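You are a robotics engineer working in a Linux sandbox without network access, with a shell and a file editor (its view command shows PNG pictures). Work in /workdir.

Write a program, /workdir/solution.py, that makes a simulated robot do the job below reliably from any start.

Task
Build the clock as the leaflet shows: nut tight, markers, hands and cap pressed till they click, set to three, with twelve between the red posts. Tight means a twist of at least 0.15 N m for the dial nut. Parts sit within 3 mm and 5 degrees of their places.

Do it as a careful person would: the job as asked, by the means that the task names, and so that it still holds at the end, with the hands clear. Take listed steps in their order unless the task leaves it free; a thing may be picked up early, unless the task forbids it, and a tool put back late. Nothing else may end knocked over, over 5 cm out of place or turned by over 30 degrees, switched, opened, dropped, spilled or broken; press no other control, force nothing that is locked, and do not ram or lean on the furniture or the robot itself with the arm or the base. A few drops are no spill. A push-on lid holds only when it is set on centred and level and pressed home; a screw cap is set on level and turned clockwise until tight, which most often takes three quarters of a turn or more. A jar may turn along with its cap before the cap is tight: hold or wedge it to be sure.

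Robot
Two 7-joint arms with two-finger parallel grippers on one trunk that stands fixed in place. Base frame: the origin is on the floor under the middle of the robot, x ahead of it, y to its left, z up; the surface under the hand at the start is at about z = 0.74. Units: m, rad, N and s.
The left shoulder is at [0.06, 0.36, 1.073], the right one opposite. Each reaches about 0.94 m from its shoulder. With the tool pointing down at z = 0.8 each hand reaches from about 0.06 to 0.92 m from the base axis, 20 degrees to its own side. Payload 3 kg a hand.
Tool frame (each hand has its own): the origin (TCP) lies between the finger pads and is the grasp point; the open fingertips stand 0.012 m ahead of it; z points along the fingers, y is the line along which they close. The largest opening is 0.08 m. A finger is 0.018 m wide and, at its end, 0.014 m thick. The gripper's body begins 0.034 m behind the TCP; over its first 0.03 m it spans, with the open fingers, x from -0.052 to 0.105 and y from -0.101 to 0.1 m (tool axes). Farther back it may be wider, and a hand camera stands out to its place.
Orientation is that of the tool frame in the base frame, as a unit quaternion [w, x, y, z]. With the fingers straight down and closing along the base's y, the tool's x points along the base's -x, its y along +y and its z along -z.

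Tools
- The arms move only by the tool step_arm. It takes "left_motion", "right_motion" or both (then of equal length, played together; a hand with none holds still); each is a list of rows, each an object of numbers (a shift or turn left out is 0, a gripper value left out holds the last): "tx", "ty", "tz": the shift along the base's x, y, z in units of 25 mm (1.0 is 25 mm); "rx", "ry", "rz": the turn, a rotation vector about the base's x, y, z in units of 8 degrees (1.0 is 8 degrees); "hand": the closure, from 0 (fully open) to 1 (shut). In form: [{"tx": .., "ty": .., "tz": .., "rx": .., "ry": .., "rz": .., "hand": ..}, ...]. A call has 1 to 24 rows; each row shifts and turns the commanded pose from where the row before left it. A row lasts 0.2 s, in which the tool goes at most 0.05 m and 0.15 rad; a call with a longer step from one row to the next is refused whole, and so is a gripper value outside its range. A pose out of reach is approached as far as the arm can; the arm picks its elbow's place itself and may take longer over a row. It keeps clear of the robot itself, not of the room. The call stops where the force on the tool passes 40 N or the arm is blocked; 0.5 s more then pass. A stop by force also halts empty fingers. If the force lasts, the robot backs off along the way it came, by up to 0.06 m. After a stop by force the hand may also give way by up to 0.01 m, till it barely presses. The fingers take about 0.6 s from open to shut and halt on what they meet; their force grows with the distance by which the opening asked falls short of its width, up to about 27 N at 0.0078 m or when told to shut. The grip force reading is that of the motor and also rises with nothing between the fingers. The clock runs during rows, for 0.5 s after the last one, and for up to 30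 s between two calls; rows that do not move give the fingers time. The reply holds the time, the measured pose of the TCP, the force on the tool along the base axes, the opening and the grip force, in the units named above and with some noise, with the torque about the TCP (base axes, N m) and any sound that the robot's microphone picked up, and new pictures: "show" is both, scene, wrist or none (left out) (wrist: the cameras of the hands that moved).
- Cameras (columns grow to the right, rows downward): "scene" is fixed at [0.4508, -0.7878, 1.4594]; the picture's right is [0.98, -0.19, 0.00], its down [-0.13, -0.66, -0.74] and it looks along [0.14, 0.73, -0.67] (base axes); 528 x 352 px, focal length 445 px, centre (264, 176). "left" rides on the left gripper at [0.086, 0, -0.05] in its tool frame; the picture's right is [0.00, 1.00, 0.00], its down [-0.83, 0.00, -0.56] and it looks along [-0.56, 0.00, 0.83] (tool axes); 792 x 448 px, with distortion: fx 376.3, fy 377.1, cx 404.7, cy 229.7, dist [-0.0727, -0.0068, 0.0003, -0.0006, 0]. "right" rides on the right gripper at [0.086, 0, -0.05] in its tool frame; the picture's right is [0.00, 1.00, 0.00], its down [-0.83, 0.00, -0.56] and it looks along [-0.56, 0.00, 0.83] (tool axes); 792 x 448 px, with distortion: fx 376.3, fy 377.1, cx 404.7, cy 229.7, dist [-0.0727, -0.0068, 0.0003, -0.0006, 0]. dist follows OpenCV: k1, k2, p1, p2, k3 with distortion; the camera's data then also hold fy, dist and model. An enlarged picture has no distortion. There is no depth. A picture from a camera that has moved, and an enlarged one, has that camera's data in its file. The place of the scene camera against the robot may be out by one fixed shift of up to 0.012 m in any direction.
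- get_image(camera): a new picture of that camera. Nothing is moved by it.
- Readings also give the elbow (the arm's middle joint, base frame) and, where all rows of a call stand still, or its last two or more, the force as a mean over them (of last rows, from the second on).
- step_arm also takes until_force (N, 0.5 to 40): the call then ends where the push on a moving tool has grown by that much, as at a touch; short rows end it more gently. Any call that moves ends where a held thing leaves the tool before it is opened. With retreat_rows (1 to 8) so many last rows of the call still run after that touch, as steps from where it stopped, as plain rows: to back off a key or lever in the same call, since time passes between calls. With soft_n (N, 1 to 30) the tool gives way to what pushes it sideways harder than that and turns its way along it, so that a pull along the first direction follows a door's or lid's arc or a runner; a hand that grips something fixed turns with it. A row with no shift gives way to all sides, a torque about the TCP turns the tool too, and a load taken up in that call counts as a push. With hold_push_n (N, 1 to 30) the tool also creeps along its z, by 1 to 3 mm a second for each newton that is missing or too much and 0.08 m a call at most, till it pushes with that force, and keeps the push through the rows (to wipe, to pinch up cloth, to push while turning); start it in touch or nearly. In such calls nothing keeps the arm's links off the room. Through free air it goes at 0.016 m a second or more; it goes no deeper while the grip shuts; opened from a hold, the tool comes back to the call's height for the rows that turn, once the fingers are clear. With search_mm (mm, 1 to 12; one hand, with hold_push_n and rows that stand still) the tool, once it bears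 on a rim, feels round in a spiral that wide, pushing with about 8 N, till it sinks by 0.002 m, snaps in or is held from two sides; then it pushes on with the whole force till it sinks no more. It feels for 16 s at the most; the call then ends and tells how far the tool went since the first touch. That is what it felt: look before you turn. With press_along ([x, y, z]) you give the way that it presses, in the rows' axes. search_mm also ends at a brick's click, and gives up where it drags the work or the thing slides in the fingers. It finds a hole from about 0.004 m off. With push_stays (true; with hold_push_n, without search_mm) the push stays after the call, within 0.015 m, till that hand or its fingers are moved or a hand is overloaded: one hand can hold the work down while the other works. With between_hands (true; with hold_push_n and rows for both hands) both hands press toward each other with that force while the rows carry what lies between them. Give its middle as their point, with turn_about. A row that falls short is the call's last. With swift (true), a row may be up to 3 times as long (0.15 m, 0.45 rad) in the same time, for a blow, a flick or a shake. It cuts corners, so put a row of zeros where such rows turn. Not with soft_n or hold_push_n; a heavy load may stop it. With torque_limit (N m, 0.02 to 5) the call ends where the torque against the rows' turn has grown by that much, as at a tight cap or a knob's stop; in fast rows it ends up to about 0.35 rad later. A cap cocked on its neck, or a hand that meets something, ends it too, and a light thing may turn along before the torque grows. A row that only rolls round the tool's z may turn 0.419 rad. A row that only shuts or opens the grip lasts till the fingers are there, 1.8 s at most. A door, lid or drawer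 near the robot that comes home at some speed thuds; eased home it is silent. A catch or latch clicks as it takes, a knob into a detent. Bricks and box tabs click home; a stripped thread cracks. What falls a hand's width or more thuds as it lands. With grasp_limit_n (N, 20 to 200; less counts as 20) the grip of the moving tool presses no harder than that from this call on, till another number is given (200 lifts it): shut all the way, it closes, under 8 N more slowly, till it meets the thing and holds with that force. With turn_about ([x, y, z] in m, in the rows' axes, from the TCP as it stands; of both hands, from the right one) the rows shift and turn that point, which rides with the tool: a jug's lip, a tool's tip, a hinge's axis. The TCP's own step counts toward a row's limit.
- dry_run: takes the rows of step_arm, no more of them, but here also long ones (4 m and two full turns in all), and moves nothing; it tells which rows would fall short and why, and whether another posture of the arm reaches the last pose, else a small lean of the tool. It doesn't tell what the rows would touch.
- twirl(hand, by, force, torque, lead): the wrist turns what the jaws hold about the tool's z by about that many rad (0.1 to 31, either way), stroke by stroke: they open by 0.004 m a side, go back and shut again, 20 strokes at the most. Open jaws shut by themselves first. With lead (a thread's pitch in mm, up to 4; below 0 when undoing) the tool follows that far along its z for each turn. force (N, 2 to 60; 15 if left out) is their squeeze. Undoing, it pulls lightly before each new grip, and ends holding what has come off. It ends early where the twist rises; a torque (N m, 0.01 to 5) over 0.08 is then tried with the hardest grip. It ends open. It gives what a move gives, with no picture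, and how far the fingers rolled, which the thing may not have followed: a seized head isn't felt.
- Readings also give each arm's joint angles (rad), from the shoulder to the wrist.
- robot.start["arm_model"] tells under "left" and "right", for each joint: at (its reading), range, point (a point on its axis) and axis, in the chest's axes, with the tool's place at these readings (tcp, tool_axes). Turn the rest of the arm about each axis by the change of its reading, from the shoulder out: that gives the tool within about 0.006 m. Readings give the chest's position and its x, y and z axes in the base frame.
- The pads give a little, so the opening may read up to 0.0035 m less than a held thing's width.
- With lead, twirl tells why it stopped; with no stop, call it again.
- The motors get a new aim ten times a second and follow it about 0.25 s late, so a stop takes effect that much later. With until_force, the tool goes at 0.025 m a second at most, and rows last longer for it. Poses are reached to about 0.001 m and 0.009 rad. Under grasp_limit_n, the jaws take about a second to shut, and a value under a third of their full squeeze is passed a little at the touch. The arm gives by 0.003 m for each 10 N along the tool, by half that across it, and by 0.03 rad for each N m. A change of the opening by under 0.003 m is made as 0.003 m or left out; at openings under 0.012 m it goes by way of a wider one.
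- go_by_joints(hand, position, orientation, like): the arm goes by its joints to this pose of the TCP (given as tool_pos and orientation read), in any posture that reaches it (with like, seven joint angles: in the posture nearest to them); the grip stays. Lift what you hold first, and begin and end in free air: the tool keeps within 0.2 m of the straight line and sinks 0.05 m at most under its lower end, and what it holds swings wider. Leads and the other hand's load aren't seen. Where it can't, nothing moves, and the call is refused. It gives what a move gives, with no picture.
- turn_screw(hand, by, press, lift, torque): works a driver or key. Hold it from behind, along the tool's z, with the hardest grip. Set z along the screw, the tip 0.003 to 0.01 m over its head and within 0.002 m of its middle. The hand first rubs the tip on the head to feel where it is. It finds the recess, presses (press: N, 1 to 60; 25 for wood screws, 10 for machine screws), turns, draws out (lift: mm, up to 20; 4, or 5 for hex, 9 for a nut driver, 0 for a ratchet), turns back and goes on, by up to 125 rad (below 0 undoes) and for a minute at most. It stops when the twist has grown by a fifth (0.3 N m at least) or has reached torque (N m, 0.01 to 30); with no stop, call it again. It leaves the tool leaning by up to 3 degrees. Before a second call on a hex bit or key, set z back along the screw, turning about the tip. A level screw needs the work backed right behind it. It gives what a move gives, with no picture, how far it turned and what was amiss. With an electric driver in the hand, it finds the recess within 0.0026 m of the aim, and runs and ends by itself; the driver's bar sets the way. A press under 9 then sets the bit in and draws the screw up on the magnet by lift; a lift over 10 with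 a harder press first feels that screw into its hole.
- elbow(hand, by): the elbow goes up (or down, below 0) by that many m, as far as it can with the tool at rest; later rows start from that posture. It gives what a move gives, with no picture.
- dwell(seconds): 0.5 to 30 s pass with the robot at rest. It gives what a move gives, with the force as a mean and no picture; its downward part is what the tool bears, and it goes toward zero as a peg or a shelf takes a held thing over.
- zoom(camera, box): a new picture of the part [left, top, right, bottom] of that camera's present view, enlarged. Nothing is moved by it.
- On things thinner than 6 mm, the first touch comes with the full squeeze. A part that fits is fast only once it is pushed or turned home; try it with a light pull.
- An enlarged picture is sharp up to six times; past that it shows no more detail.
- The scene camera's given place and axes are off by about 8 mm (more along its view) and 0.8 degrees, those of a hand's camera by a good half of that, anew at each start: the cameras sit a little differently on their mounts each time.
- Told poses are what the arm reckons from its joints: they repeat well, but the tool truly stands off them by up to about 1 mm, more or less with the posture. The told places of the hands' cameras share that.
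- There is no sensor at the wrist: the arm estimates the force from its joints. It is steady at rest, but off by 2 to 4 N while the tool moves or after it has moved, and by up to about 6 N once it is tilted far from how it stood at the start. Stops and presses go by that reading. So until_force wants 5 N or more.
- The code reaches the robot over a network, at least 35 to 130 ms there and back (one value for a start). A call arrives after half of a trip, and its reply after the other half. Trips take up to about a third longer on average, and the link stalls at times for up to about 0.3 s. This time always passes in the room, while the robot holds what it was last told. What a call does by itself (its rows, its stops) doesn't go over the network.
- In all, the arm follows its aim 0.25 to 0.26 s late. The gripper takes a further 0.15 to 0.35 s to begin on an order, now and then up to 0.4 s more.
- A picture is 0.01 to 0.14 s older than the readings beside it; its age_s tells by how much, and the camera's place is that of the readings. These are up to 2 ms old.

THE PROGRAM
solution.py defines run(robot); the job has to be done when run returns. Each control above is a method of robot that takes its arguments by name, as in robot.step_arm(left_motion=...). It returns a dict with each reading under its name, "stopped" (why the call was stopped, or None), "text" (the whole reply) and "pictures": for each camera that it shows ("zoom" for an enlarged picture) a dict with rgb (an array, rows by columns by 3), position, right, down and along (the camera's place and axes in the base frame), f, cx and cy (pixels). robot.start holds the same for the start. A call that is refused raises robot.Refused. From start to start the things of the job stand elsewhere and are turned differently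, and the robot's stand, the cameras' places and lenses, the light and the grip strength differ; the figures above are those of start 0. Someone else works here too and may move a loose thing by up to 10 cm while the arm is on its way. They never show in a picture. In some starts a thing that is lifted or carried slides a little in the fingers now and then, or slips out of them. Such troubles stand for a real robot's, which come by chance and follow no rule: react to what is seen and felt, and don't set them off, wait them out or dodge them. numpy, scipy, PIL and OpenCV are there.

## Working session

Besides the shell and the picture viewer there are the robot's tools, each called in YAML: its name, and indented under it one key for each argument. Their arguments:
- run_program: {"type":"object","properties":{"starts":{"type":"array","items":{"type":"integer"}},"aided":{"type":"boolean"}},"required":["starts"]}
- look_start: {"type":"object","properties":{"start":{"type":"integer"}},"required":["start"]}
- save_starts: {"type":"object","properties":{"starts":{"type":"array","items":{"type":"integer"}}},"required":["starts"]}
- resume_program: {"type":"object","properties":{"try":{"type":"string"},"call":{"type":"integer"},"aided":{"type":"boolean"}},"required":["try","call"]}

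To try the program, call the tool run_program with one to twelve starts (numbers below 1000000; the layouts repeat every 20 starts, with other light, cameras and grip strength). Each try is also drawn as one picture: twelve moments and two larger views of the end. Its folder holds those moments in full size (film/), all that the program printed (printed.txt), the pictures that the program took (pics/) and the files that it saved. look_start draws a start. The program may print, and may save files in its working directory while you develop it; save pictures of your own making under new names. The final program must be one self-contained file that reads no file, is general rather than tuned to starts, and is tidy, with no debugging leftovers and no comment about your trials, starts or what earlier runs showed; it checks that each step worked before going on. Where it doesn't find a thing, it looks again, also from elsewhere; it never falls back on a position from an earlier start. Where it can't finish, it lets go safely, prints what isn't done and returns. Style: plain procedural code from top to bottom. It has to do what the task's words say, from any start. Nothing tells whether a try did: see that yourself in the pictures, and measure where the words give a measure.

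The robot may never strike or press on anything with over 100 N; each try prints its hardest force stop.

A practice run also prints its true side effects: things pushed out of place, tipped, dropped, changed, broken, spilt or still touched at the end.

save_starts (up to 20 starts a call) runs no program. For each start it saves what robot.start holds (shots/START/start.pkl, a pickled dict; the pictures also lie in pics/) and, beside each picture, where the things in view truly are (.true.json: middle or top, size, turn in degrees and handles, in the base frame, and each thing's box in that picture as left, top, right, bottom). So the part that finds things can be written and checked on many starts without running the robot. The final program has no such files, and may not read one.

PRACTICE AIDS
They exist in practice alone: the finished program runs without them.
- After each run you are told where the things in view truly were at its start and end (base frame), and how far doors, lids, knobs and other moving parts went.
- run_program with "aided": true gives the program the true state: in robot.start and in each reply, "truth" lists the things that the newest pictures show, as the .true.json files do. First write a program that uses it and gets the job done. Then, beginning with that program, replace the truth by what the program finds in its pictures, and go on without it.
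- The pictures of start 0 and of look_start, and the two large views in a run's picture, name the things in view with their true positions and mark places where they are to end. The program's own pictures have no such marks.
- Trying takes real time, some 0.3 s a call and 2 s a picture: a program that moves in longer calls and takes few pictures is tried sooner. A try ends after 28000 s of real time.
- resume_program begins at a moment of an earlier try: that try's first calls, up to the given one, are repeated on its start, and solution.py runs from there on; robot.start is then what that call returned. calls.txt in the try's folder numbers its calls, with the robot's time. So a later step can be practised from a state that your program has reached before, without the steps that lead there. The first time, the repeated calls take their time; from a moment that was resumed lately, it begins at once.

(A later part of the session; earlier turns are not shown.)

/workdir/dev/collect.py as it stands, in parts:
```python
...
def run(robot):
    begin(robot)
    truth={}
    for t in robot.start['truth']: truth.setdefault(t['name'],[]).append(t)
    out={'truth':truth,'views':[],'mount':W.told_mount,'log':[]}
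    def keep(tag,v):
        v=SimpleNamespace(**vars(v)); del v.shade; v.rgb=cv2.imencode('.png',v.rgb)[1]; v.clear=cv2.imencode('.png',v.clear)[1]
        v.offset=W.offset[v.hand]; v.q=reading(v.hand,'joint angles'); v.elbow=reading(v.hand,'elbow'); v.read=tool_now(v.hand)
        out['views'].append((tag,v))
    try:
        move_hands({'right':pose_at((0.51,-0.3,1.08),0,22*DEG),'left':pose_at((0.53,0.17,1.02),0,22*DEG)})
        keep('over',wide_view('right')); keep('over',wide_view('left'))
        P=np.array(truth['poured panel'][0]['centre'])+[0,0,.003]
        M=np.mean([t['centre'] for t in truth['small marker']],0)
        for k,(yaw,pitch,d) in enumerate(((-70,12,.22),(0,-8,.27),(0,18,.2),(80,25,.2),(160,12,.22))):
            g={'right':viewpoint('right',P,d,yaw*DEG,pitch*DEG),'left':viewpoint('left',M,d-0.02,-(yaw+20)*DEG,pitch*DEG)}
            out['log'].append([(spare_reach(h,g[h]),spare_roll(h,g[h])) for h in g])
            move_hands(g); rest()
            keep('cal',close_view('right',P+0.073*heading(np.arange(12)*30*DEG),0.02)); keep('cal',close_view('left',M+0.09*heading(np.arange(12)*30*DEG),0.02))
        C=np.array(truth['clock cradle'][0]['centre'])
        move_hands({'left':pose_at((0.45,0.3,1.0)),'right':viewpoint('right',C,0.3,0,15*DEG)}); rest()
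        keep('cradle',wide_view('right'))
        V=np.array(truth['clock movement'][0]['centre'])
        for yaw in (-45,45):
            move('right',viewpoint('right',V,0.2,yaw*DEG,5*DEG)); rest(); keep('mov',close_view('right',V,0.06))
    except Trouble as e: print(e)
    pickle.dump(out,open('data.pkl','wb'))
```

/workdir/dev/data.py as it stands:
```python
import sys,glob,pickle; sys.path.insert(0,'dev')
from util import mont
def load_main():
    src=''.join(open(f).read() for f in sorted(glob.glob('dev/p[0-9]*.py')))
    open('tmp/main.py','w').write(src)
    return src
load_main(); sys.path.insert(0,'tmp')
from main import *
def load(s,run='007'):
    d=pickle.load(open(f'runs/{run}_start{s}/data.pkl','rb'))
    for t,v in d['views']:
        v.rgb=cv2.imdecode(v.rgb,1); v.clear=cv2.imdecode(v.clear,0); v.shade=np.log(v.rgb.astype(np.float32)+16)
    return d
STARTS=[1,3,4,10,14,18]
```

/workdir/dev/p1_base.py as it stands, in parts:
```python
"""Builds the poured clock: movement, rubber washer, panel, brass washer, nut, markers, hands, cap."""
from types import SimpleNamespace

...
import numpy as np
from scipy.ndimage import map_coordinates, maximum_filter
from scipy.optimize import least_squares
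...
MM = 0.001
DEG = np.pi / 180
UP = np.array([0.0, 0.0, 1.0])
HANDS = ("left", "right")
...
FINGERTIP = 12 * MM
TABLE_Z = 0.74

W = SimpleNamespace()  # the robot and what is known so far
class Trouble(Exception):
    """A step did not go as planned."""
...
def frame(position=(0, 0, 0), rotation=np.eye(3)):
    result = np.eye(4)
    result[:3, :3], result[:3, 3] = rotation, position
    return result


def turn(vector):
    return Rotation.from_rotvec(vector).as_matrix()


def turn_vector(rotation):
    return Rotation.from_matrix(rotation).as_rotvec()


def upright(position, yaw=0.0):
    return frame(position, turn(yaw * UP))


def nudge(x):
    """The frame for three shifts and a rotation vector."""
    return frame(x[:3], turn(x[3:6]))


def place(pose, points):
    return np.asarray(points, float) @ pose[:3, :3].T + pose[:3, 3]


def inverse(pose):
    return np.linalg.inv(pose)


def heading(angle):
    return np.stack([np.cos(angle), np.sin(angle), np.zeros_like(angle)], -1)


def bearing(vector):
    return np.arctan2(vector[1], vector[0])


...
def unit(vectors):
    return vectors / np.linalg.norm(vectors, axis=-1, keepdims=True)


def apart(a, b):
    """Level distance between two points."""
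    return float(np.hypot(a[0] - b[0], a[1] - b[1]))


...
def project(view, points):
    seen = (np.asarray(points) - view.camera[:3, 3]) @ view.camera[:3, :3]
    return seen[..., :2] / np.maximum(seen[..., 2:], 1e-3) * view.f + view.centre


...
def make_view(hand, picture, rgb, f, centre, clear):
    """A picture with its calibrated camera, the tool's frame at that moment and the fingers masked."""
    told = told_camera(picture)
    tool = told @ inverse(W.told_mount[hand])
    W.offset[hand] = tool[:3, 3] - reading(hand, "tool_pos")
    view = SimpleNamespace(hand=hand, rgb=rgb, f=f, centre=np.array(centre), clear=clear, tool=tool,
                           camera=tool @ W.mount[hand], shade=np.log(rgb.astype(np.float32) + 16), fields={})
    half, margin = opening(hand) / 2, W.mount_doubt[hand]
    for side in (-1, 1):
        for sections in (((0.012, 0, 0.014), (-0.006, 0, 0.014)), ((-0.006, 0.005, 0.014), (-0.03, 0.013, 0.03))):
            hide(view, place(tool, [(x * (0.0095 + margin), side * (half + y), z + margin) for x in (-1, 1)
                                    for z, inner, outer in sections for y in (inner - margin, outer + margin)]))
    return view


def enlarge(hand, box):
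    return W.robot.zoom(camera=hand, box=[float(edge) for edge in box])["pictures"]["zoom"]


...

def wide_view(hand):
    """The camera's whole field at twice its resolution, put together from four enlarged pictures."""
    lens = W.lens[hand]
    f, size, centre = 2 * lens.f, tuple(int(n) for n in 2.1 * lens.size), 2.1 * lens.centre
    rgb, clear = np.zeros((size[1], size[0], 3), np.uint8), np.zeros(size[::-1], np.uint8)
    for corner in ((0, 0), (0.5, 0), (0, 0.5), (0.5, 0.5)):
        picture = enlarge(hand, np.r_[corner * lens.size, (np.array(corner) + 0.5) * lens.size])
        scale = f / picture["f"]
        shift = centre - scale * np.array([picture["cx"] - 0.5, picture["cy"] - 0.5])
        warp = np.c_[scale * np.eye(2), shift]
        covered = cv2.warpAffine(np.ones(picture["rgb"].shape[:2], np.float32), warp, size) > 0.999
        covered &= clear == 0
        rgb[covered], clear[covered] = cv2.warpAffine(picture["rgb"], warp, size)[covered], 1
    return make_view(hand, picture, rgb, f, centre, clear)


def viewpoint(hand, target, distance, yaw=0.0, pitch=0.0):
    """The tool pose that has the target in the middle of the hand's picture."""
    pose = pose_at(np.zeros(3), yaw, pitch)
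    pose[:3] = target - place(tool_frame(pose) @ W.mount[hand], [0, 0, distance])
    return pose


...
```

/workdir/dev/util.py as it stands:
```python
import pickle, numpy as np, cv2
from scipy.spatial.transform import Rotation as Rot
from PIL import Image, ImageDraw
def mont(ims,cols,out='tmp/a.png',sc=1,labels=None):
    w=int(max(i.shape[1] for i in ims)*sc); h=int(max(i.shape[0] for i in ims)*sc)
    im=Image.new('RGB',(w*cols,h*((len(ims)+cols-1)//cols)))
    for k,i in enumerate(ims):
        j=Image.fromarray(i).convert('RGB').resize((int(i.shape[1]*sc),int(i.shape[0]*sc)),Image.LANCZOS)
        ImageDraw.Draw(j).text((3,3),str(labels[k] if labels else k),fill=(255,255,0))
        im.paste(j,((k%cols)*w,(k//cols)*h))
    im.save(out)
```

View /workdir/tmp/a.png

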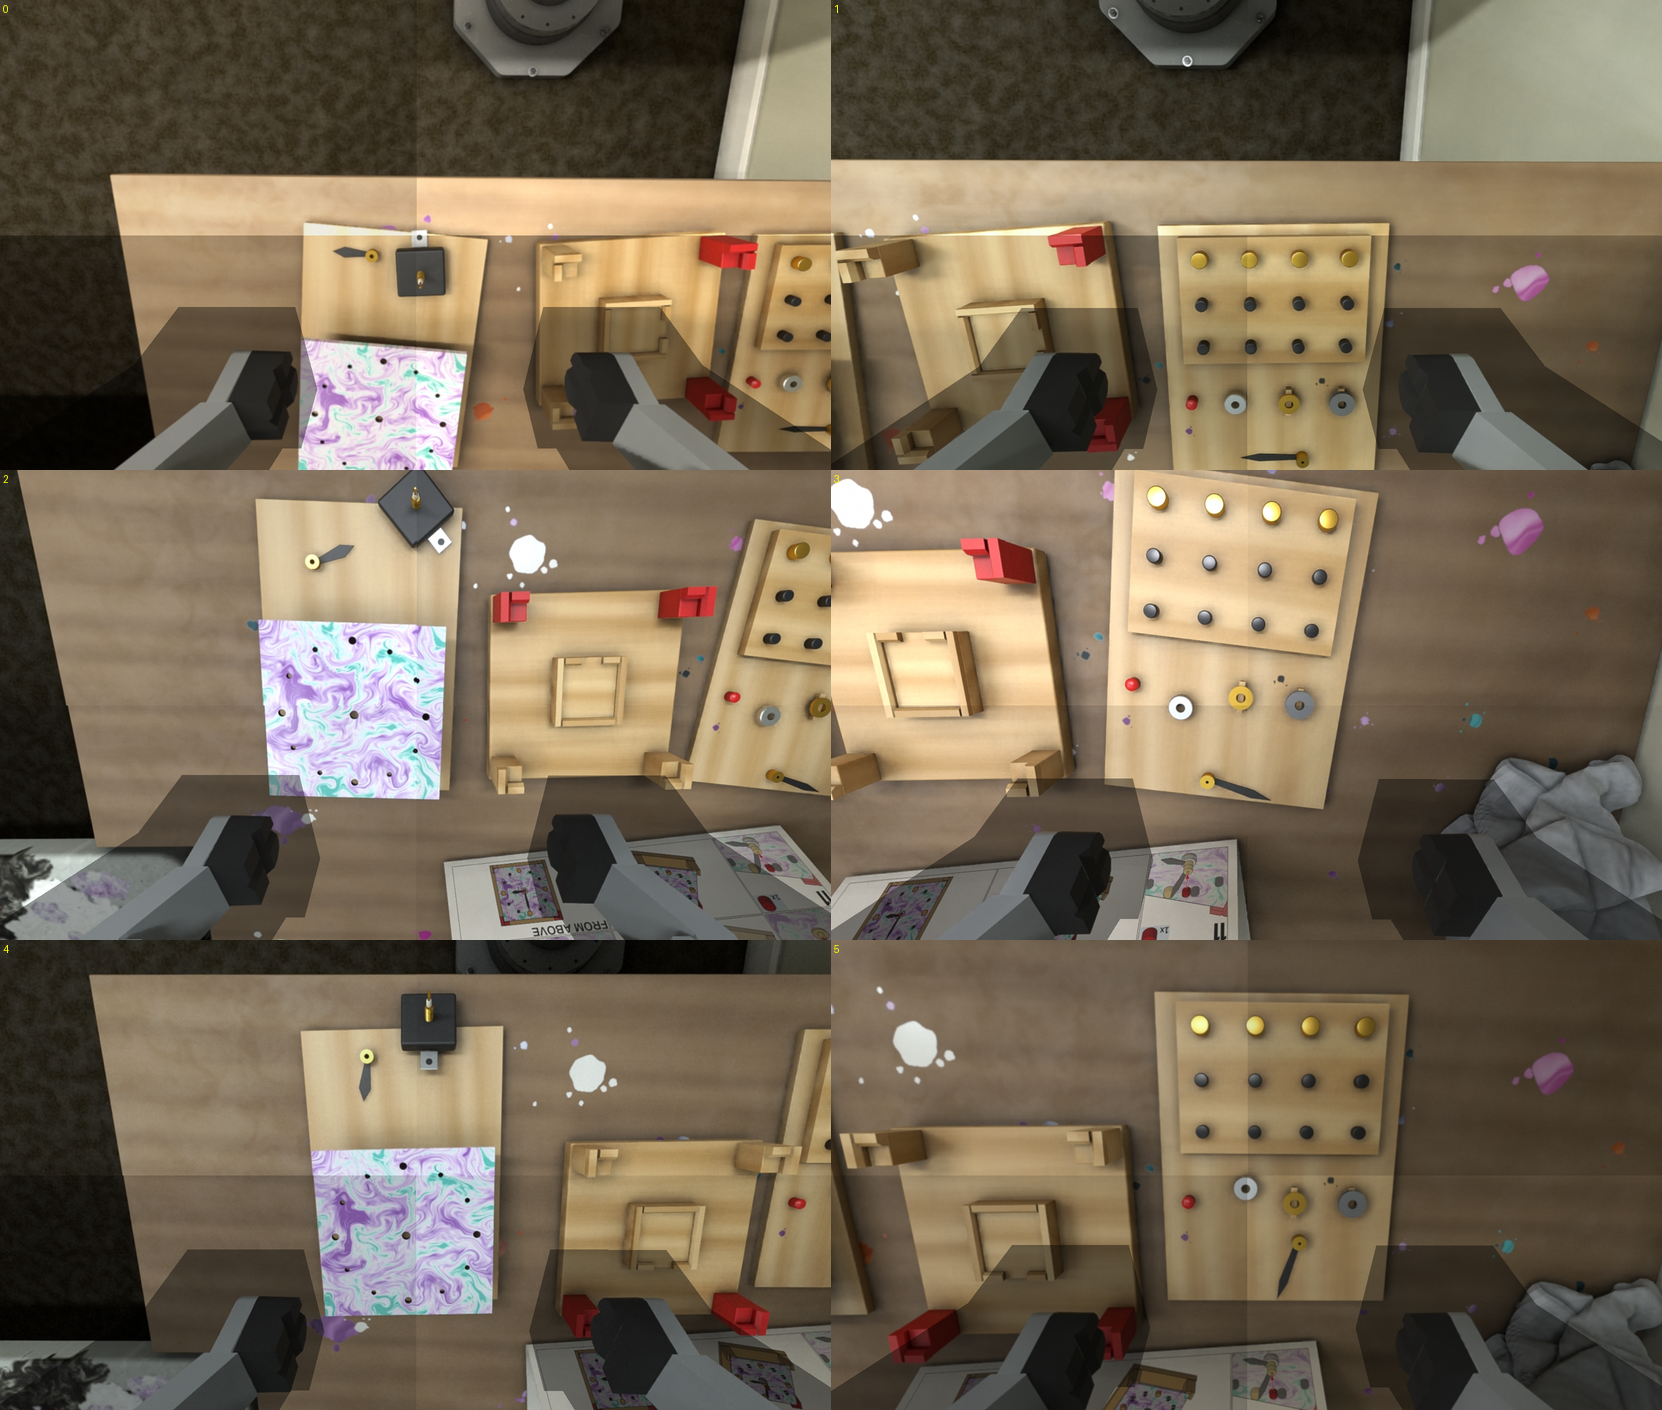

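```bash
cd /workdir; python3 - <<'EOF'
s=open('dev/p1_base.py').read()
a=s.index('def wide_view'); b=s.index('def viewpoint')
s=s[:a]+'''def wide_view(hand):
    """The camera's whole field at twice its resolution, blended from four enlarged pictures."""
    lens = W.lens[hand]
    f, size, centre = 2 * lens.f, tuple(int(n) for n in 2.1 * lens.size), 2.1 * lens.centre
    total, weights = np.zeros((size[1], size[0], 3), np.float32), np.zeros(size[::-1], np.float32)
    for corner in np.array([(0, 0), (0.46, 0), (0, 0.46), (0.46, 0.46)]):
        picture = enlarge(hand, np.r_[corner * lens.size, (corner + 0.54) * lens.size])
        scale = f / picture["f"]
        warp = np.c_[scale * np.eye(2), centre - scale * np.array([picture["cx"] - 0.5, picture["cy"] - 0.5])]
        inside = np.pad(np.ones(np.array(picture["rgb"].shape[:2]) - 4, np.uint8), 2)
        weight = cv2.warpAffine(cv2.distanceTransform(inside, cv2.DIST_L1, 3), warp, size)
        tile = cv2.warpAffine(picture["rgb"], warp, size).astype(np.float32)
        shared = (weight > 1) & (weights > 1)
        if shared.any():
            tile *= (total[shared] / weights[shared, None]).sum(0) / tile[shared].sum(0)
        total += tile * weight[..., None]
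        weights += weight
    rgb = total / np.maximum(weights, 1e-6)[..., None]
    return make_view(hand, picture, rgb, f, centre, (weights > 1).astype(np.uint8))


'''+s[b:]
s=s.replace('''view = SimpleNamespace(hand=hand, rgb=rgb, f=f, centre=np.array(centre), clear=clear, tool=tool,
                           camera=tool @ W.mount[hand], shade=np.log(rgb.astype(np.float32) + 16), fields={})''','''view = SimpleNamespace(hand=hand, shade=np.log(rgb.astype(np.float32) + 16), clear=clear, fields={},
                           f=f, centre=np.array(centre), tool=tool, camera=tool @ W.mount[hand])''')
open('dev/p1_base.py','w').write(s)
EOF
cat > dev/p2_vision.py <<'EOF'


# ---------------------------------------------------------------- outlines
# An outline is a function of the eye's place in a thing's frame. It gives rows of points on the
# thing's visible edges, each followed by the edge's direction.

def ring(radius, z, count=48, centre=(0, 0)):
    angles = (np.arange(count) + 0.5) * 2 * np.pi / count
    return np.c_[radius * heading(angles) + [centre[0], centre[1], z], heading(angles + np.pi / 2)]


def segment(a, b, count=8):
    a, b = np.array(a, float), np.array(b, float)
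    return np.c_[np.linspace(a, b, count + 2)[1:-1], np.tile(unit(b - a), (count, 1))]


def carried(pose, edges):
    return np.c_[place(pose, edges[:, :3]), edges[:, 3:] @ pose[:3, :3].T]


def facing(edges, eye):
    """Which points of an anticlockwise level edge have their outer side toward the eye."""
    return (np.cross(edges[:, 3:], UP) * (eye - edges[:, :3])).sum(1) > 0


def flanks(radius, low, high, eye, count=6):
    """The two straight edges of an upright cylinder."""
    distance = np.hypot(eye[0], eye[1])
    if distance < 2 * radius or distance * (high - low) < 1.2 * MM * np.linalg.norm(eye):
        return np.zeros((0, 6))
    feet = radius * heading(bearing(eye) + np.array([-1, 1]) * np.arccos(radius / distance))
    return np.vstack([segment(foot + low * UP, foot + high * UP, count) for foot in feet])


def round_outline(part, eye):
    """A disc, ring, marker, cap or hub with the middle of its top at the origin."""
    top, foot = ring(part.radius - part.bevel, 0), ring(part.radius, -part.height)
    rim = ring(part.radius - 0.2 * part.bevel, -0.4 * part.bevel)
    edges = [flanks(part.radius, -part.height, -part.bevel, eye), foot[facing(foot, eye)], rim[~facing(rim, eye)]]
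    if part.bore:
        edges += [ring(part.bore, 0, 32), top[facing(top, eye)]]
    for a, b in zip(part.blade, part.blade[1:]):
        for side in (-1, 1):
            z = 0.8 * MM - part.height
            edges.append(segment((a[0], side * a[1], z), (b[0], side * b[1], z), 12))
    return np.vstack(edges)


def box_silhouette(half, low, high, eye, count=10):
    """The level edges of a square box that stand against the background."""
    edges = []
    for angle in np.arange(4) * np.pi / 2:
        z = low if eye @ heading(angle) > half else high
        edges.append(carried(upright((0, 0, 0), angle), segment((half, -0.9 * half, z), (half, 0.9 * half, z), count)))
    return np.vstack(edges)


def shaft_outline(eye, above=0.0):
    """The movement's bush, tube and spindle above a height, with the origin in the middle of the case's foot."""
    edges, low = [], max(above, CASE_HEIGHT)
    for radius, high in SHAFT:
        if high > low + 2 * MM:
            rim = ring(radius, high, 16)
            edges += [flanks(radius, low + 0.5 * MM, high - MM, eye, 10)]
            edges += [rim[facing(rim, eye) != (high == SHAFT[-1][1])]]
            low = high
    return np.vstack(edges)


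def movement_outline(eye):
    edges = [box_silhouette(CASE_HALF - 0.2 * MM, 0.6 * MM, CASE_HEIGHT - 0.6 * MM, eye, 14), shaft_outline(eye)]
    reach, half, z = HANGER
    if eye[0] > -0.6 * eye[2]:
        edges += [segment((reach, -half, z), (reach, half, z))]
        edges += [segment((reach - 10 * MM, y, z), (reach, y, z), 5) for y in (-half, half)]
    return np.vstack(edges)


def hole_places():
    """The twelve marker holes in the panel's frame; those at multiples of three are the large ones."""
    return HOLE_CIRCLE * heading(np.arange(12) * np.pi / 6)


def panel_outline(eye):
    edges = [ring(HOLE_RADIUS["large marker" if hour % 3 == 0 else "small marker"], 0, 12, centre)
             for hour, centre in enumerate(hole_places())]
    edges.append(ring(HOLE_RADIUS["shaft"], 0, 12))
    edges.append(box_silhouette(PANEL_HALF, -PANEL_THICKNESS, 0, eye, 20))
    return np.vstack(edges)


def cradle_outline(eye):
    """The tops of the posts' guides and of the pocket's walls; the red posts stand toward +x."""
    edges = []
    for angle in np.arange(4) * np.pi / 2:
        side = []
        for y in (-1, 1):
            side += [segment((x, y * POST[0], GUIDE_TOP), (x, y * 91 * MM, GUIDE_TOP), 6) for x in (93.8 * MM, POST[1])]
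            side += [segment((x, y * 12 * MM, POCKET_TOP), (x, y * 28 * MM, POCKET_TOP), 5) for x in (30.4 * MM, 36 * MM)]
            side += [segment((POST[0], y * POST[0], SEAT), (POST[0], y * 88 * MM, SEAT), 4)]
        edges.append(carried(upright((0, 0, 0), angle), np.vstack(side)))
    return np.vstack(edges)


# ---------------------------------------------------------------- matching outlines to pictures

def lookup(image, pixels, outside=0):
    """An image's values at these pixels, without interpolation."""
    x, y = np.rint(pixels[..., 0]).astype(int), np.rint(pixels[..., 1]).astype(int)
    inside = (x >= 0) & (y >= 0) & (x < image.shape[1]) & (y < image.shape[0])
    values = image[y.clip(0, image.shape[0] - 1), x.clip(0, image.shape[1] - 1)]
    return np.where(inside.reshape(inside.shape + (1,) * (image.ndim - 2)), values, outside)


def edge_field(shade, clear):
    """At each pixel a complex number: its size tells how surely there is an edge, its angle twice the normal's."""
    smooth = cv2.GaussianBlur(shade, (0, 0), 0.8)
    gx, gy = (cv2.Sobel(smooth, -1, *order) / 8 for order in ((1, 0), (0, 1)))
    field = ((gx * gx - gy * gy).sum(2) + 2j * (gx * gy).sum(2)) / ((gx * gx + gy * gy).sum(2) + 0.004)
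    return field * cv2.erode(clear, np.ones((5, 5), np.uint8))


def pixels_per_metre(view, point):
    return view.f / max((point - view.camera[:3, 3]) @ view.camera[:3, 2], 0.02)


def traced(view, outline, pose):
    """An outline's points in the room, their pixels and the edge's normals in the picture."""
    edges = carried(pose, outline(place(inverse(pose), view.camera[:3, 3])))
    pixels = project(view, edges[:, :3])
    along = project(view, edges[:, :3] + 0.1 * MM * edges[:, 3:]) - pixels
    return edges[:, :3], pixels, unit(along[:, ::-1] * [1, -1] + 1e-12)


def search(views, outline, poses, span, step, axes=np.eye(3)[:2]):
    """Tries each pose on a grid of shifts along two axes. Returns the best pose and its score, at most 1."""
    ticks = np.arange(-span, span + step / 2, step)
    grid = np.stack(np.meshgrid(ticks, ticks), -1).reshape(-1, 2)
    best, best_score = poses[0], -1.0
    for pose in poses:
        scores, seen, count = np.zeros(len(grid)), np.zeros(len(grid)), 0
        for view in views:
            shrink = max(1, int(0.8 * step * pixels_per_metre(view, pose[:3, 3]) + 0.5))
            if shrink not in view.fields:
                height, width = np.array(view.clear.shape) // shrink
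                shade = view.shade[:height * shrink, :width * shrink].reshape(height, shrink, width, shrink, 3)
                clear = view.clear[shrink // 2::shrink, shrink // 2::shrink][:height, :width]
                view.fields[shrink] = edge_field(shade.mean((1, 3)), np.ascontiguousarray(clear))
            points, pixels, normals = traced(view, outline, pose)
            rates = np.stack([(project(view, points + MM * axis) - pixels) / MM for axis in axes])
            moved = (pixels + np.tensordot(grid, rates, 1) + 0.5) / shrink - 0.5
            field = lookup(view.fields[shrink], moved)
            scores += (field * (normals[:, 0] - 1j * normals[:, 1]) ** 2).real.sum(1)
            seen += (field != 0).sum(1)
            count += len(points)
        scores /= np.maximum(seen, 0.5 * count)
        if scores.max() > best_score:
            best, best_score = frame(grid[scores.argmax()] @ axes) @ pose, scores.max()
    return best, best_score


def nearby_edges(view, pixels, normals, reach):
    """For each pixel: how far along its normal the best edge lies, how sure it is, and whether it is in view."""
    blur = max(0.7, reach / 6)
    step = blur / 2
    offsets = np.arange(-np.ceil(reach / step) - 6, np.ceil(reach / step) + 7) * step
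    across = pixels[:, None] + offsets[:, None] * normals[:, None]
    profile = 0
    for sideways in np.array([-2, -1, 0, 1, 2]) * max(1, blur / 2):
        spots = (across + sideways * normals[:, None, ::-1] * [1, -1]).astype(np.float32)
        profile += cv2.remap(view.shade, spots[..., 0], spots[..., 1], cv2.INTER_LINEAR, None, cv2.BORDER_REPLICATE) / 5
    slope = np.linalg.norm(gaussian_filter1d(profile, 2, axis=1, order=1, mode="nearest"), axis=2) * 6
    before, at, after = slope[:, 4:-6], slope[:, 5:-5], slope[:, 6:-4]
    sure = at ** 2 / (at ** 2 + 0.15 ** 2) * ((at >= before) & (at > after))
    rows, best = np.arange(len(pixels)), (sure * np.sqrt(at) * np.exp(-(offsets[5:-5] / reach) ** 2)).argmax(1)
    before, at, after = before[rows, best], at[rows, best], after[rows, best]
    found = offsets[5:-5][best] + step * np.clip(0.5 * (after - before) / (2 * at - before - after + 1e-9), -1, 1)
    return found, sure[rows, best], lookup(view.clear, across[:, 4:-4]).all(1)


def fit(views, outline, pose, doubt, reach=MM, axes=np.eye(3)):
    """Fits an outline to the pictures' edges. doubt tells how far the pose may be off in each of three shifts
    along, and three turns about, the given axes. Returns the pose and the share of the outline that was seen."""
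    doubt, x = np.array(doubt, float), np.zeros(6)
    fitted = pose
    for narrowing in (1, 1, 0.5, 0.5, 0.3, 0.3):
        rows, misses, sures, count = [], [], [], 0
        for view in views:
            scale = pixels_per_metre(view, fitted[:3, 3])
            window = max(2.0, narrowing * reach * scale)
            points, pixels, normals = traced(view, outline, fitted)
            found, sure, seen = nearby_edges(view, pixels, normals, window)
            shifts = [*axes.T, *(np.cross(axis, points - fitted[:3, 3]) for axis in axes.T)]
            rates = np.stack([((project(view, points + 1e-4 * shift) - pixels) * normals).sum(1) / 1e-4
                              for shift in shifts], 1)
            tolerance = max(0.7, window / 4)
            rows.append(rates[seen] * doubt / tolerance)
            misses.append(found[seen] / tolerance)
            sures.append(sure[seen])
            count += len(points)
        rows, misses, sures = np.vstack(rows), np.concatenate(misses), np.concatenate(sures)
        change = np.zeros(6)
        for _ in range(6):
            weights = 0.3 * sures / (1 + (misses - rows @ change) ** 2) ** 2
            change = np.linalg.solve(rows.T * weights @ rows + np.eye(6), rows.T * weights @ misses - x)
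        x += change
        shift, spin = (x * doubt).reshape(2, 3) @ axes.T
        fitted = frame(pose[:3, 3] + shift, turn(spin) @ pose[:3, :3])
    matched = (sures > 0.3) & (np.abs(misses - rows @ change) < 1.8)
    return fitted, matched.sum() / max(len(matched), 0.5 * count)


def colour(view, points):
    """The median colour at these points: brightness, red over green and green over blue, as logarithms."""
    pixels = project(view, points)
    shades = lookup(view.shade, pixels)[lookup(view.clear, pixels) > 0]
    if len(shades) == 0:
        return np.full(3, np.nan)
    return np.median(np.c_[shades.mean(1), shades[:, 0] - shades[:, 1], shades[:, 1] - shades[:, 2]], 0)


def plan_view(view, z, step):
    """The picture as seen from above if all lay at the height z: the points, their shades and which are seen."""
    x, y = np.meshgrid(np.arange(0.2, 0.95, step), np.arange(-0.75, 0.6, step), indexing="ij")
    points = np.stack([x, y, np.full_like(x, z)], -1)
    pixels = project(view, points).astype(np.float32)
    clear = lookup(view.clear, pixels).astype(np.uint8)
    rows, columns = (np.flatnonzero(clear.any(axis)) for axis in (1, 0))
    window = np.s_[rows[0]:rows[-1] + 1, columns[0]:columns[-1] + 1]
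    shade = cv2.remap(view.shade, pixels[window][..., 0], pixels[window][..., 1], cv2.INTER_LINEAR)
    return points[window], shade, np.ascontiguousarray(clear[window])


def peaks(points, scores, least, spacing):
    """The points at a score map's local maxima above a least score, best first."""
    found = (scores == maximum_filter(scores, spacing)) & (scores > least)
    return points[found][np.argsort(-scores[found])]


def circles(view, z, radius, least=0.3):
    """The middles of level circles of this radius at the height z."""
    step = 0.7 * MM
    points, shade, clear = plan_view(view, z, step)
    field = edge_field(shade, clear)
    ticks = np.arange(-int(radius / step) - 3, int(radius / step) + 4)
    spots = ticks[None] + 1j * ticks[:, None]
    weights = np.exp(-0.5 * (np.abs(spots) - radius / step) ** 2 / 0.6)
    kernel = weights * np.exp(2j * np.angle(spots)) / weights.sum()
    scores = sum(cv2.filter2D(np.float32(part(field)), -1, np.float32(part(kernel))) for part in (np.real, np.imag))
    return peaks(points, scores, least, 11)
EOF
cat > dev/p0_consts.txt <<'EOF'

# The kit. Heights are above the table unless a name says otherwise.
BOARD = 9 * MM
CASE_HALF, CASE_HEIGHT = 27.5 * MM, 16 * MM
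SHAFT = ((3.9 * MM, 36.5 * MM), (2.4 * MM, 46 * MM), (1.45 * MM, 60 * MM))  # radius, top above the case's foot
HANGER = (46.5 * MM, 8.5 * MM, 2 * MM)  # reach from the shaft, half width, height above the case's foot
POCKET_FLOOR, POCKET_TOP, SEAT, GUIDE_TOP = 34.5 * MM, 39.6 * MM, 54 * MM, 63.5 * MM
POST = (74.2 * MM, 101 * MM)
PANEL_HALF, PANEL_THICKNESS, PANEL_ON_BLOCK = 90 * MM, 6 * MM, 55 * MM
HOLE_CIRCLE = 73 * MM
HOLE_RADIUS = {"large marker": 3.85 * MM, "small marker": 2.62 * MM, "shaft": 4.5 * MM}


def round_part(radius, height, top, tint, bore=0.0, bevel=0.0, pin=0.0, blade=()):
    """Sizes in millimetres; top is the height of its top where it is laid out."""
    return SimpleNamespace(radius=radius * MM, height=height * MM, top=top * MM, tint=tint, bore=bore * MM,
                           bevel=bevel * MM, pin=pin * MM, blade=np.array(blade) * MM)


PARTS = {
    "rubber washer": round_part(13, 4, 20, "grey", bore=4.4),
    "brass washer": round_part(11, 2, 18, "gold", bore=4.4),
    "dial nut": round_part(11, 9, 18, "grey", bore=4.3, bevel=0.7),
    "large marker": round_part(8, 9, 28, "gold", bevel=0.8, pin=5),
    "small marker": round_part(6, 9, 28, "black", bevel=0.8, pin=5),
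    "hour hand": round_part(7, 8, 17, "gold", bore=2.6, blade=((12, 3.8), (33, 6.5), (46, 0.3))),
    "minute hand": round_part(7, 8, 17, "gold", bore=1.6, blade=((12, 3), (48, 4.5), (66, 0.3))),
    "cap": round_part(6, 9, 18, "red"),
}
EOF
python3 - <<'EOF'
s=open('/workdir/dev/p1_base.py').read()
s=s.replace("TABLE_Z = 0.74\n","TABLE_Z = 0.74\n"+open('/workdir/dev/p0_consts.txt').read())
s=s.replace("from scipy.ndimage import map_coordinates, maximum_filter","from scipy.ndimage import gaussian_filter1d, maximum_filter")
s=s.replace("from types import SimpleNamespace","from functools import partial\nfrom types import SimpleNamespace")
open('/workdir/dev/p1_base.py','w').write(s)
EOF
rm dev/p0_consts.txt
cat > dev/p3_find.py <<'EOF'


# ---------------------------------------------------------------- finding things

LEVEL = (3 * MM, 3 * MM, 0, 0, 0, 0)
LEVEL_TURNED = (3 * MM, 3 * MM, 0, 0, 0, 5 * DEG)
FREE = (3 * MM, 3 * MM, 3 * MM, 5 * DEG, 5 * DEG, 5 * DEG)


def turned(pose, angles):
    return [pose @ upright((0, 0, 0), angle) for angle in angles]


def has_tint(tint, own, around):
    """Whether a colour is of the named kind, given the colour of the surroundings."""
    darker, red, yellow = around[0] - own[0], own[1], own[2]
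    return {"red": red > 0.55,
            "gold": yellow > 0.3 and yellow > around[2] + 0.1 and red < 0.5 or darker < -0.25,
            "grey": abs(red) < 0.17 and yellow < 0.2,
            "black": darker > 0.3 and abs(red) < 0.2 and yellow < 0.25}[tint]


def tint_fits(view, name, pose):
    part = PARTS[name]
    face = np.vstack([ring(part.bore + share * (part.radius - part.bore), 0, 16) for share in (0.3, 0.5, 0.7)])
    around = ring(part.radius + 10 * MM, -part.height, 24)
    return has_tint(part.tint, *(colour(view, place(pose, edges[:, :3])) for edges in (face, around)))


def find_parts(view, name, z=None):
    """The poses of all upright parts of this kind that a picture shows, best first."""
    part, found = PARTS[name], []
    outline = partial(round_outline, part)
    z = W.table + part.top if z is None else z
    for centre in circles(view, z, part.radius - 0.4 * part.bevel)[:60]:
        pose = upright(centre)
        if not tint_fits(view, name, pose):
            continue
        if len(part.blade):
            pose = search([view], outline, turned(pose, np.arange(0, 360, 2) * DEG), 0, 0.7 * MM)[0]
        pose, seen = fit([view], outline, pose, (MM, MM, 5 * MM, 0, 0, 3 * DEG * bool(len(part.blade))))
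        if seen > 0.6 and all(apart(pose[:3, 3], other[:3, 3]) > part.radius for _, other in found):
            found.append((seen, pose))
    return [pose for _, pose in sorted(found, key=lambda item: -item[0])]


def find_panel(view, z):
    """The panel by its circle of holes, or None."""
    points, shade, clear = plan_view(view, z, MM)
    light = shade[..., 2]
    depth = cv2.morphologyEx(light, cv2.MORPH_BLACKHAT, np.ones((13, 13), np.uint8)) * clear
    holes = peaks(points, cv2.GaussianBlur(depth, (0, 0), 1.5), 0.5, 13)[:200]
    best, best_seen = None, 0.5
    for centre in holes:
        spokes = (holes - centre)[np.abs(np.linalg.norm(holes - centre, axis=1) - HOLE_CIRCLE) < 5 * MM]
        votes = np.exp(12j * bearing(spokes.T)).sum()
        if abs(votes) > 5:
            poses = turned(upright(centre, np.angle(votes) / 12), np.array([-30, 0, 30]) * DEG)
            pose = search([view], panel_outline, poses, 3 * MM, 1.5 * MM)[0]
            pose, seen = fit([view], panel_outline, pose, (3 * MM, 3 * MM, 10 * MM, 0, 0, 3 * DEG), 4 * MM)
            if seen > best_seen:
                best, best_seen = pose, seen
    return best


def find_cradle(view):
    """The cradle by its red posts, with x toward the side between them, or None."""
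    points, shade, clear = plan_view(view, W.table + 45 * MM, MM)
    red = np.float32((shade[..., 0] - shade[..., 1] > 0.6) & (shade[..., 1] - shade[..., 2] < 0.25)) * clear
    posts = peaks(points, cv2.GaussianBlur(red, (0, 0), 9), 0.45, 41)[:6]
    spacing, best, best_seen = POST[0] + POST[1], None, 0.45
    for a in posts:
        for b in posts:
            if abs(apart(a, b) - spacing) < 20 * MM:
                yaw = bearing(b - a) - np.pi / 2
                centre = np.r_[((a + b - spacing * heading(yaw)) / 2)[:2], W.table]
                poses = turned(upright(centre, yaw), np.arange(-5, 6) * DEG)
                pose = search([view], cradle_outline, poses, 14 * MM, MM)[0]
                pose, seen = fit([view], cradle_outline, pose, (2 * MM, 2 * MM, 2 * MM, 0, 0, 2 * DEG), 1.5 * MM)
                if seen > best_seen:
                    best, best_seen = pose, seen
    return best


def leaning(pose, angles, count=12):
    """A pose and the same one tipped by each angle to all sides, about the middle of the movement's case."""
    middle = frame((0, 0, CASE_HEIGHT / 2))
    return [pose] + [pose @ middle @ frame(rotation=turn(angle * axis)) @ inverse(middle)
                     for angle in angles for axis in heading(np.arange(count) * 2 * np.pi / count)]


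def find_movement(view):
    """The movement by its dark case around a brass shaft, with x toward the hanger, or None."""
    points, shade, clear = plan_view(view, W.table + 20 * MM, MM)
    light = shade.mean(2)
    bright = cv2.dilate(cv2.GaussianBlur(light, (0, 0), 5), np.ones((91, 91), np.uint8))
    dark = np.float32((light < bright - 0.55) & (np.abs(shade[..., 0] - shade[..., 2]) < 0.22)) * clear
    scores = cv2.GaussianBlur(dark, (0, 0), 14) - cv2.GaussianBlur(dark, (0, 0), 45)
    best, best_seen = None, 0.55
    for centre in peaks(points, scores, 0.22, 51)[:5]:
        pose = upright(np.r_[centre[:2], W.table + BOARD])
        pose = search([view], movement_outline, turned(pose, np.arange(0, 360, 5) * DEG), 12 * MM, 2 * MM)[0]
        pose = search([view], movement_outline, leaning(pose, np.arange(5, 30, 5) * DEG, 24), 4 * MM, MM)[0]
        pose = search([view], movement_outline, turned(pose, np.arange(0, 360, 2) * DEG), 3 * MM, MM)[0]
        pose, seen = fit([view], movement_outline, pose, FREE, 3 * MM)
        if seen > best_seen:
            best, best_seen = pose, seen
    return best


# ---------------------------------------------------------------- calibrating the hand cameras

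def solve_mount(views, outlines, marks):
    """The camera's true place on the hand, from upright round marks seen at several turns of the wrist."""
    def group(eye):
        return np.vstack([carried(frame(mark), outline(eye - mark)) for outline, mark in zip(outlines, marks)])

    hand = views[0].hand
    for span in (24 * MM, 2 * MM):
        sightings = []
        for view in views:
            shift = search([view], group, [frame()], span, span / 12)[0][:3, 3]
            for index, (outline, mark) in enumerate(zip(outlines, marks)):
                pose = search([view], outline, [frame(mark + shift)], 2 * MM + span / 8, 0.5 * MM)[0]
                pose, seen = fit([view], outline, pose, LEVEL)
                if seen > 0.6:
                    sightings.append((view, index, project(view, pose[:3, 3])))
        if len(sightings) < 0.5 * len(views) * len(marks):
            raise Trouble(f"the {hand} camera saw too little to be calibrated")

        def misses(x):
            for view in views:
                view.camera = view.tool @ W.mount[hand] @ nudge(x)
            moved = marks + np.c_[x[7:].reshape(-1, 2), np.full(len(marks), x[6])]
            return np.r_[np.ravel([(project(view, moved[index]) - pixel) / pixels_per_metre(view, marks[index])
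                                   for view, index, pixel in sightings]), 1e-3 * x] / MM

        result = least_squares(misses, np.zeros(7 + 2 * len(marks)), loss="soft_l1", f_scale=0.3, x_scale=MM)
        spread = 1.5 * np.median(np.abs(misses(result.x)[:2 * len(sightings)])) * MM
        marks = marks + np.c_[result.x[7:].reshape(-1, 2), np.full(len(marks), result.x[6])]
        W.mount[hand] = W.mount[hand] @ nudge(result.x)
    return marks, spread
EOF
cat >> dev/data.py <<'EOF'
def rgb_of(v): return np.clip(np.exp(v.shade)-16,0,255).astype('u1')
def draw(v,items,im=None,r=1):
    im=rgb_of(v).copy() if im is None else im
    for outline,pose in items:
        pts,px,n=traced(v,outline,pose)
        for p in px:
            if np.abs(p).max()<5000: cv2.circle(im,(int(round(p[0]*16)),int(round(p[1]*16))),r*16,(0,255,255),-1,cv2.LINE_AA,4)
    return im
def ring_outline(r): return lambda eye: ring(r,0,24)
np.set_printoptions(suppress=True,linewidth=170)
EOF
cat > dev/t6.py <<'EOF'
from data import *
import time
res={}
for s in STARTS:
    d=load(s); W.mount=dict(d['mount']); W.table=TABLE_Z; t0=time.time()
    over={v.hand:v for t,v in d['views'] if t=='over'}
    P=find_panel(over['right'],W.table+PANEL_ON_BLOCK)
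    ms=find_parts(over['left'],'small marker')
    print(s,'panel',None if P is None else np.round(P[:3,3],3),len(ms),round(time.time()-t0,1))
    for h in HANDS:
        vs=[v for t,v in d['views'] if t=='cal' and v.hand==h]
        if h=='right':
            marks=place(P,np.r_[hole_places(),[[0,0,0]]]); outl=[ring_outline(r) for r in [HOLE_RADIUS['large marker' if i%3==0 else 'small marker'] for i in range(12)]+[4.5*MM]]
            marks[:,2]=W.table+PANEL_ON_BLOCK
        else:
            marks=np.array([m[:3,3] for m in ms]); outl=[partial(round_outline,PARTS['small marker'])]*len(ms); marks[:,2]=W.table+28*MM
        marks,sp=solve_mount(vs,outl,marks)
        e=inverse(d['mount'][h])@W.mount[h]
        if h=='right': err=marks[-1]-d['truth']['poured panel'][0]['centre']-[0,0,.003]; sc=np.linalg.norm(marks[:12]-marks[-1],axis=1).mean()
        else: err=np.mean([marks[np.linalg.norm(marks-t['centre'],axis=1).argmin()]-t['centre'] for t in d['truth']['small marker']],0)-[0,0,.007]; sc=np.linalg.norm(marks-marks.mean(0),axis=1).mean()
        off=np.array([v.offset for v in vs])
        print('  ',h,np.round(e[:3,3]*1000,1),np.round(turn_vector(e[:3,:3])*1000,1),'spread',round(sp*1000,2),'err',np.round(err*1000,2),'scale',round(sc*1000,2),'off',np.round(off.mean(0)*1000,1),np.round(off.std(0)*1000,2),round(time.time()-t0,1))
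    res[s]=W.mount
pickle.dump(res,open('tmp/mounts.pkl','wb'))
EOF
python3 dev/t6.py
```

```text
1 panel [ 0.592 -0.3    0.794] 4 0.6Traceback (most recent call last):
  File "/workdir/dev/t6.py", line 17, in <module>
    marks,sp=solve_mount(vs,outl,marks)
             ~~~~~~~~~~~^^^^^^^^^^^^^^^
  File "/workdir/tmp/main.py", line 718, in solve_mount
    raise Trouble(f"the {hand} camera saw too little to be calibrated")
main.Trouble: the left camera saw too little to be calibrated
```

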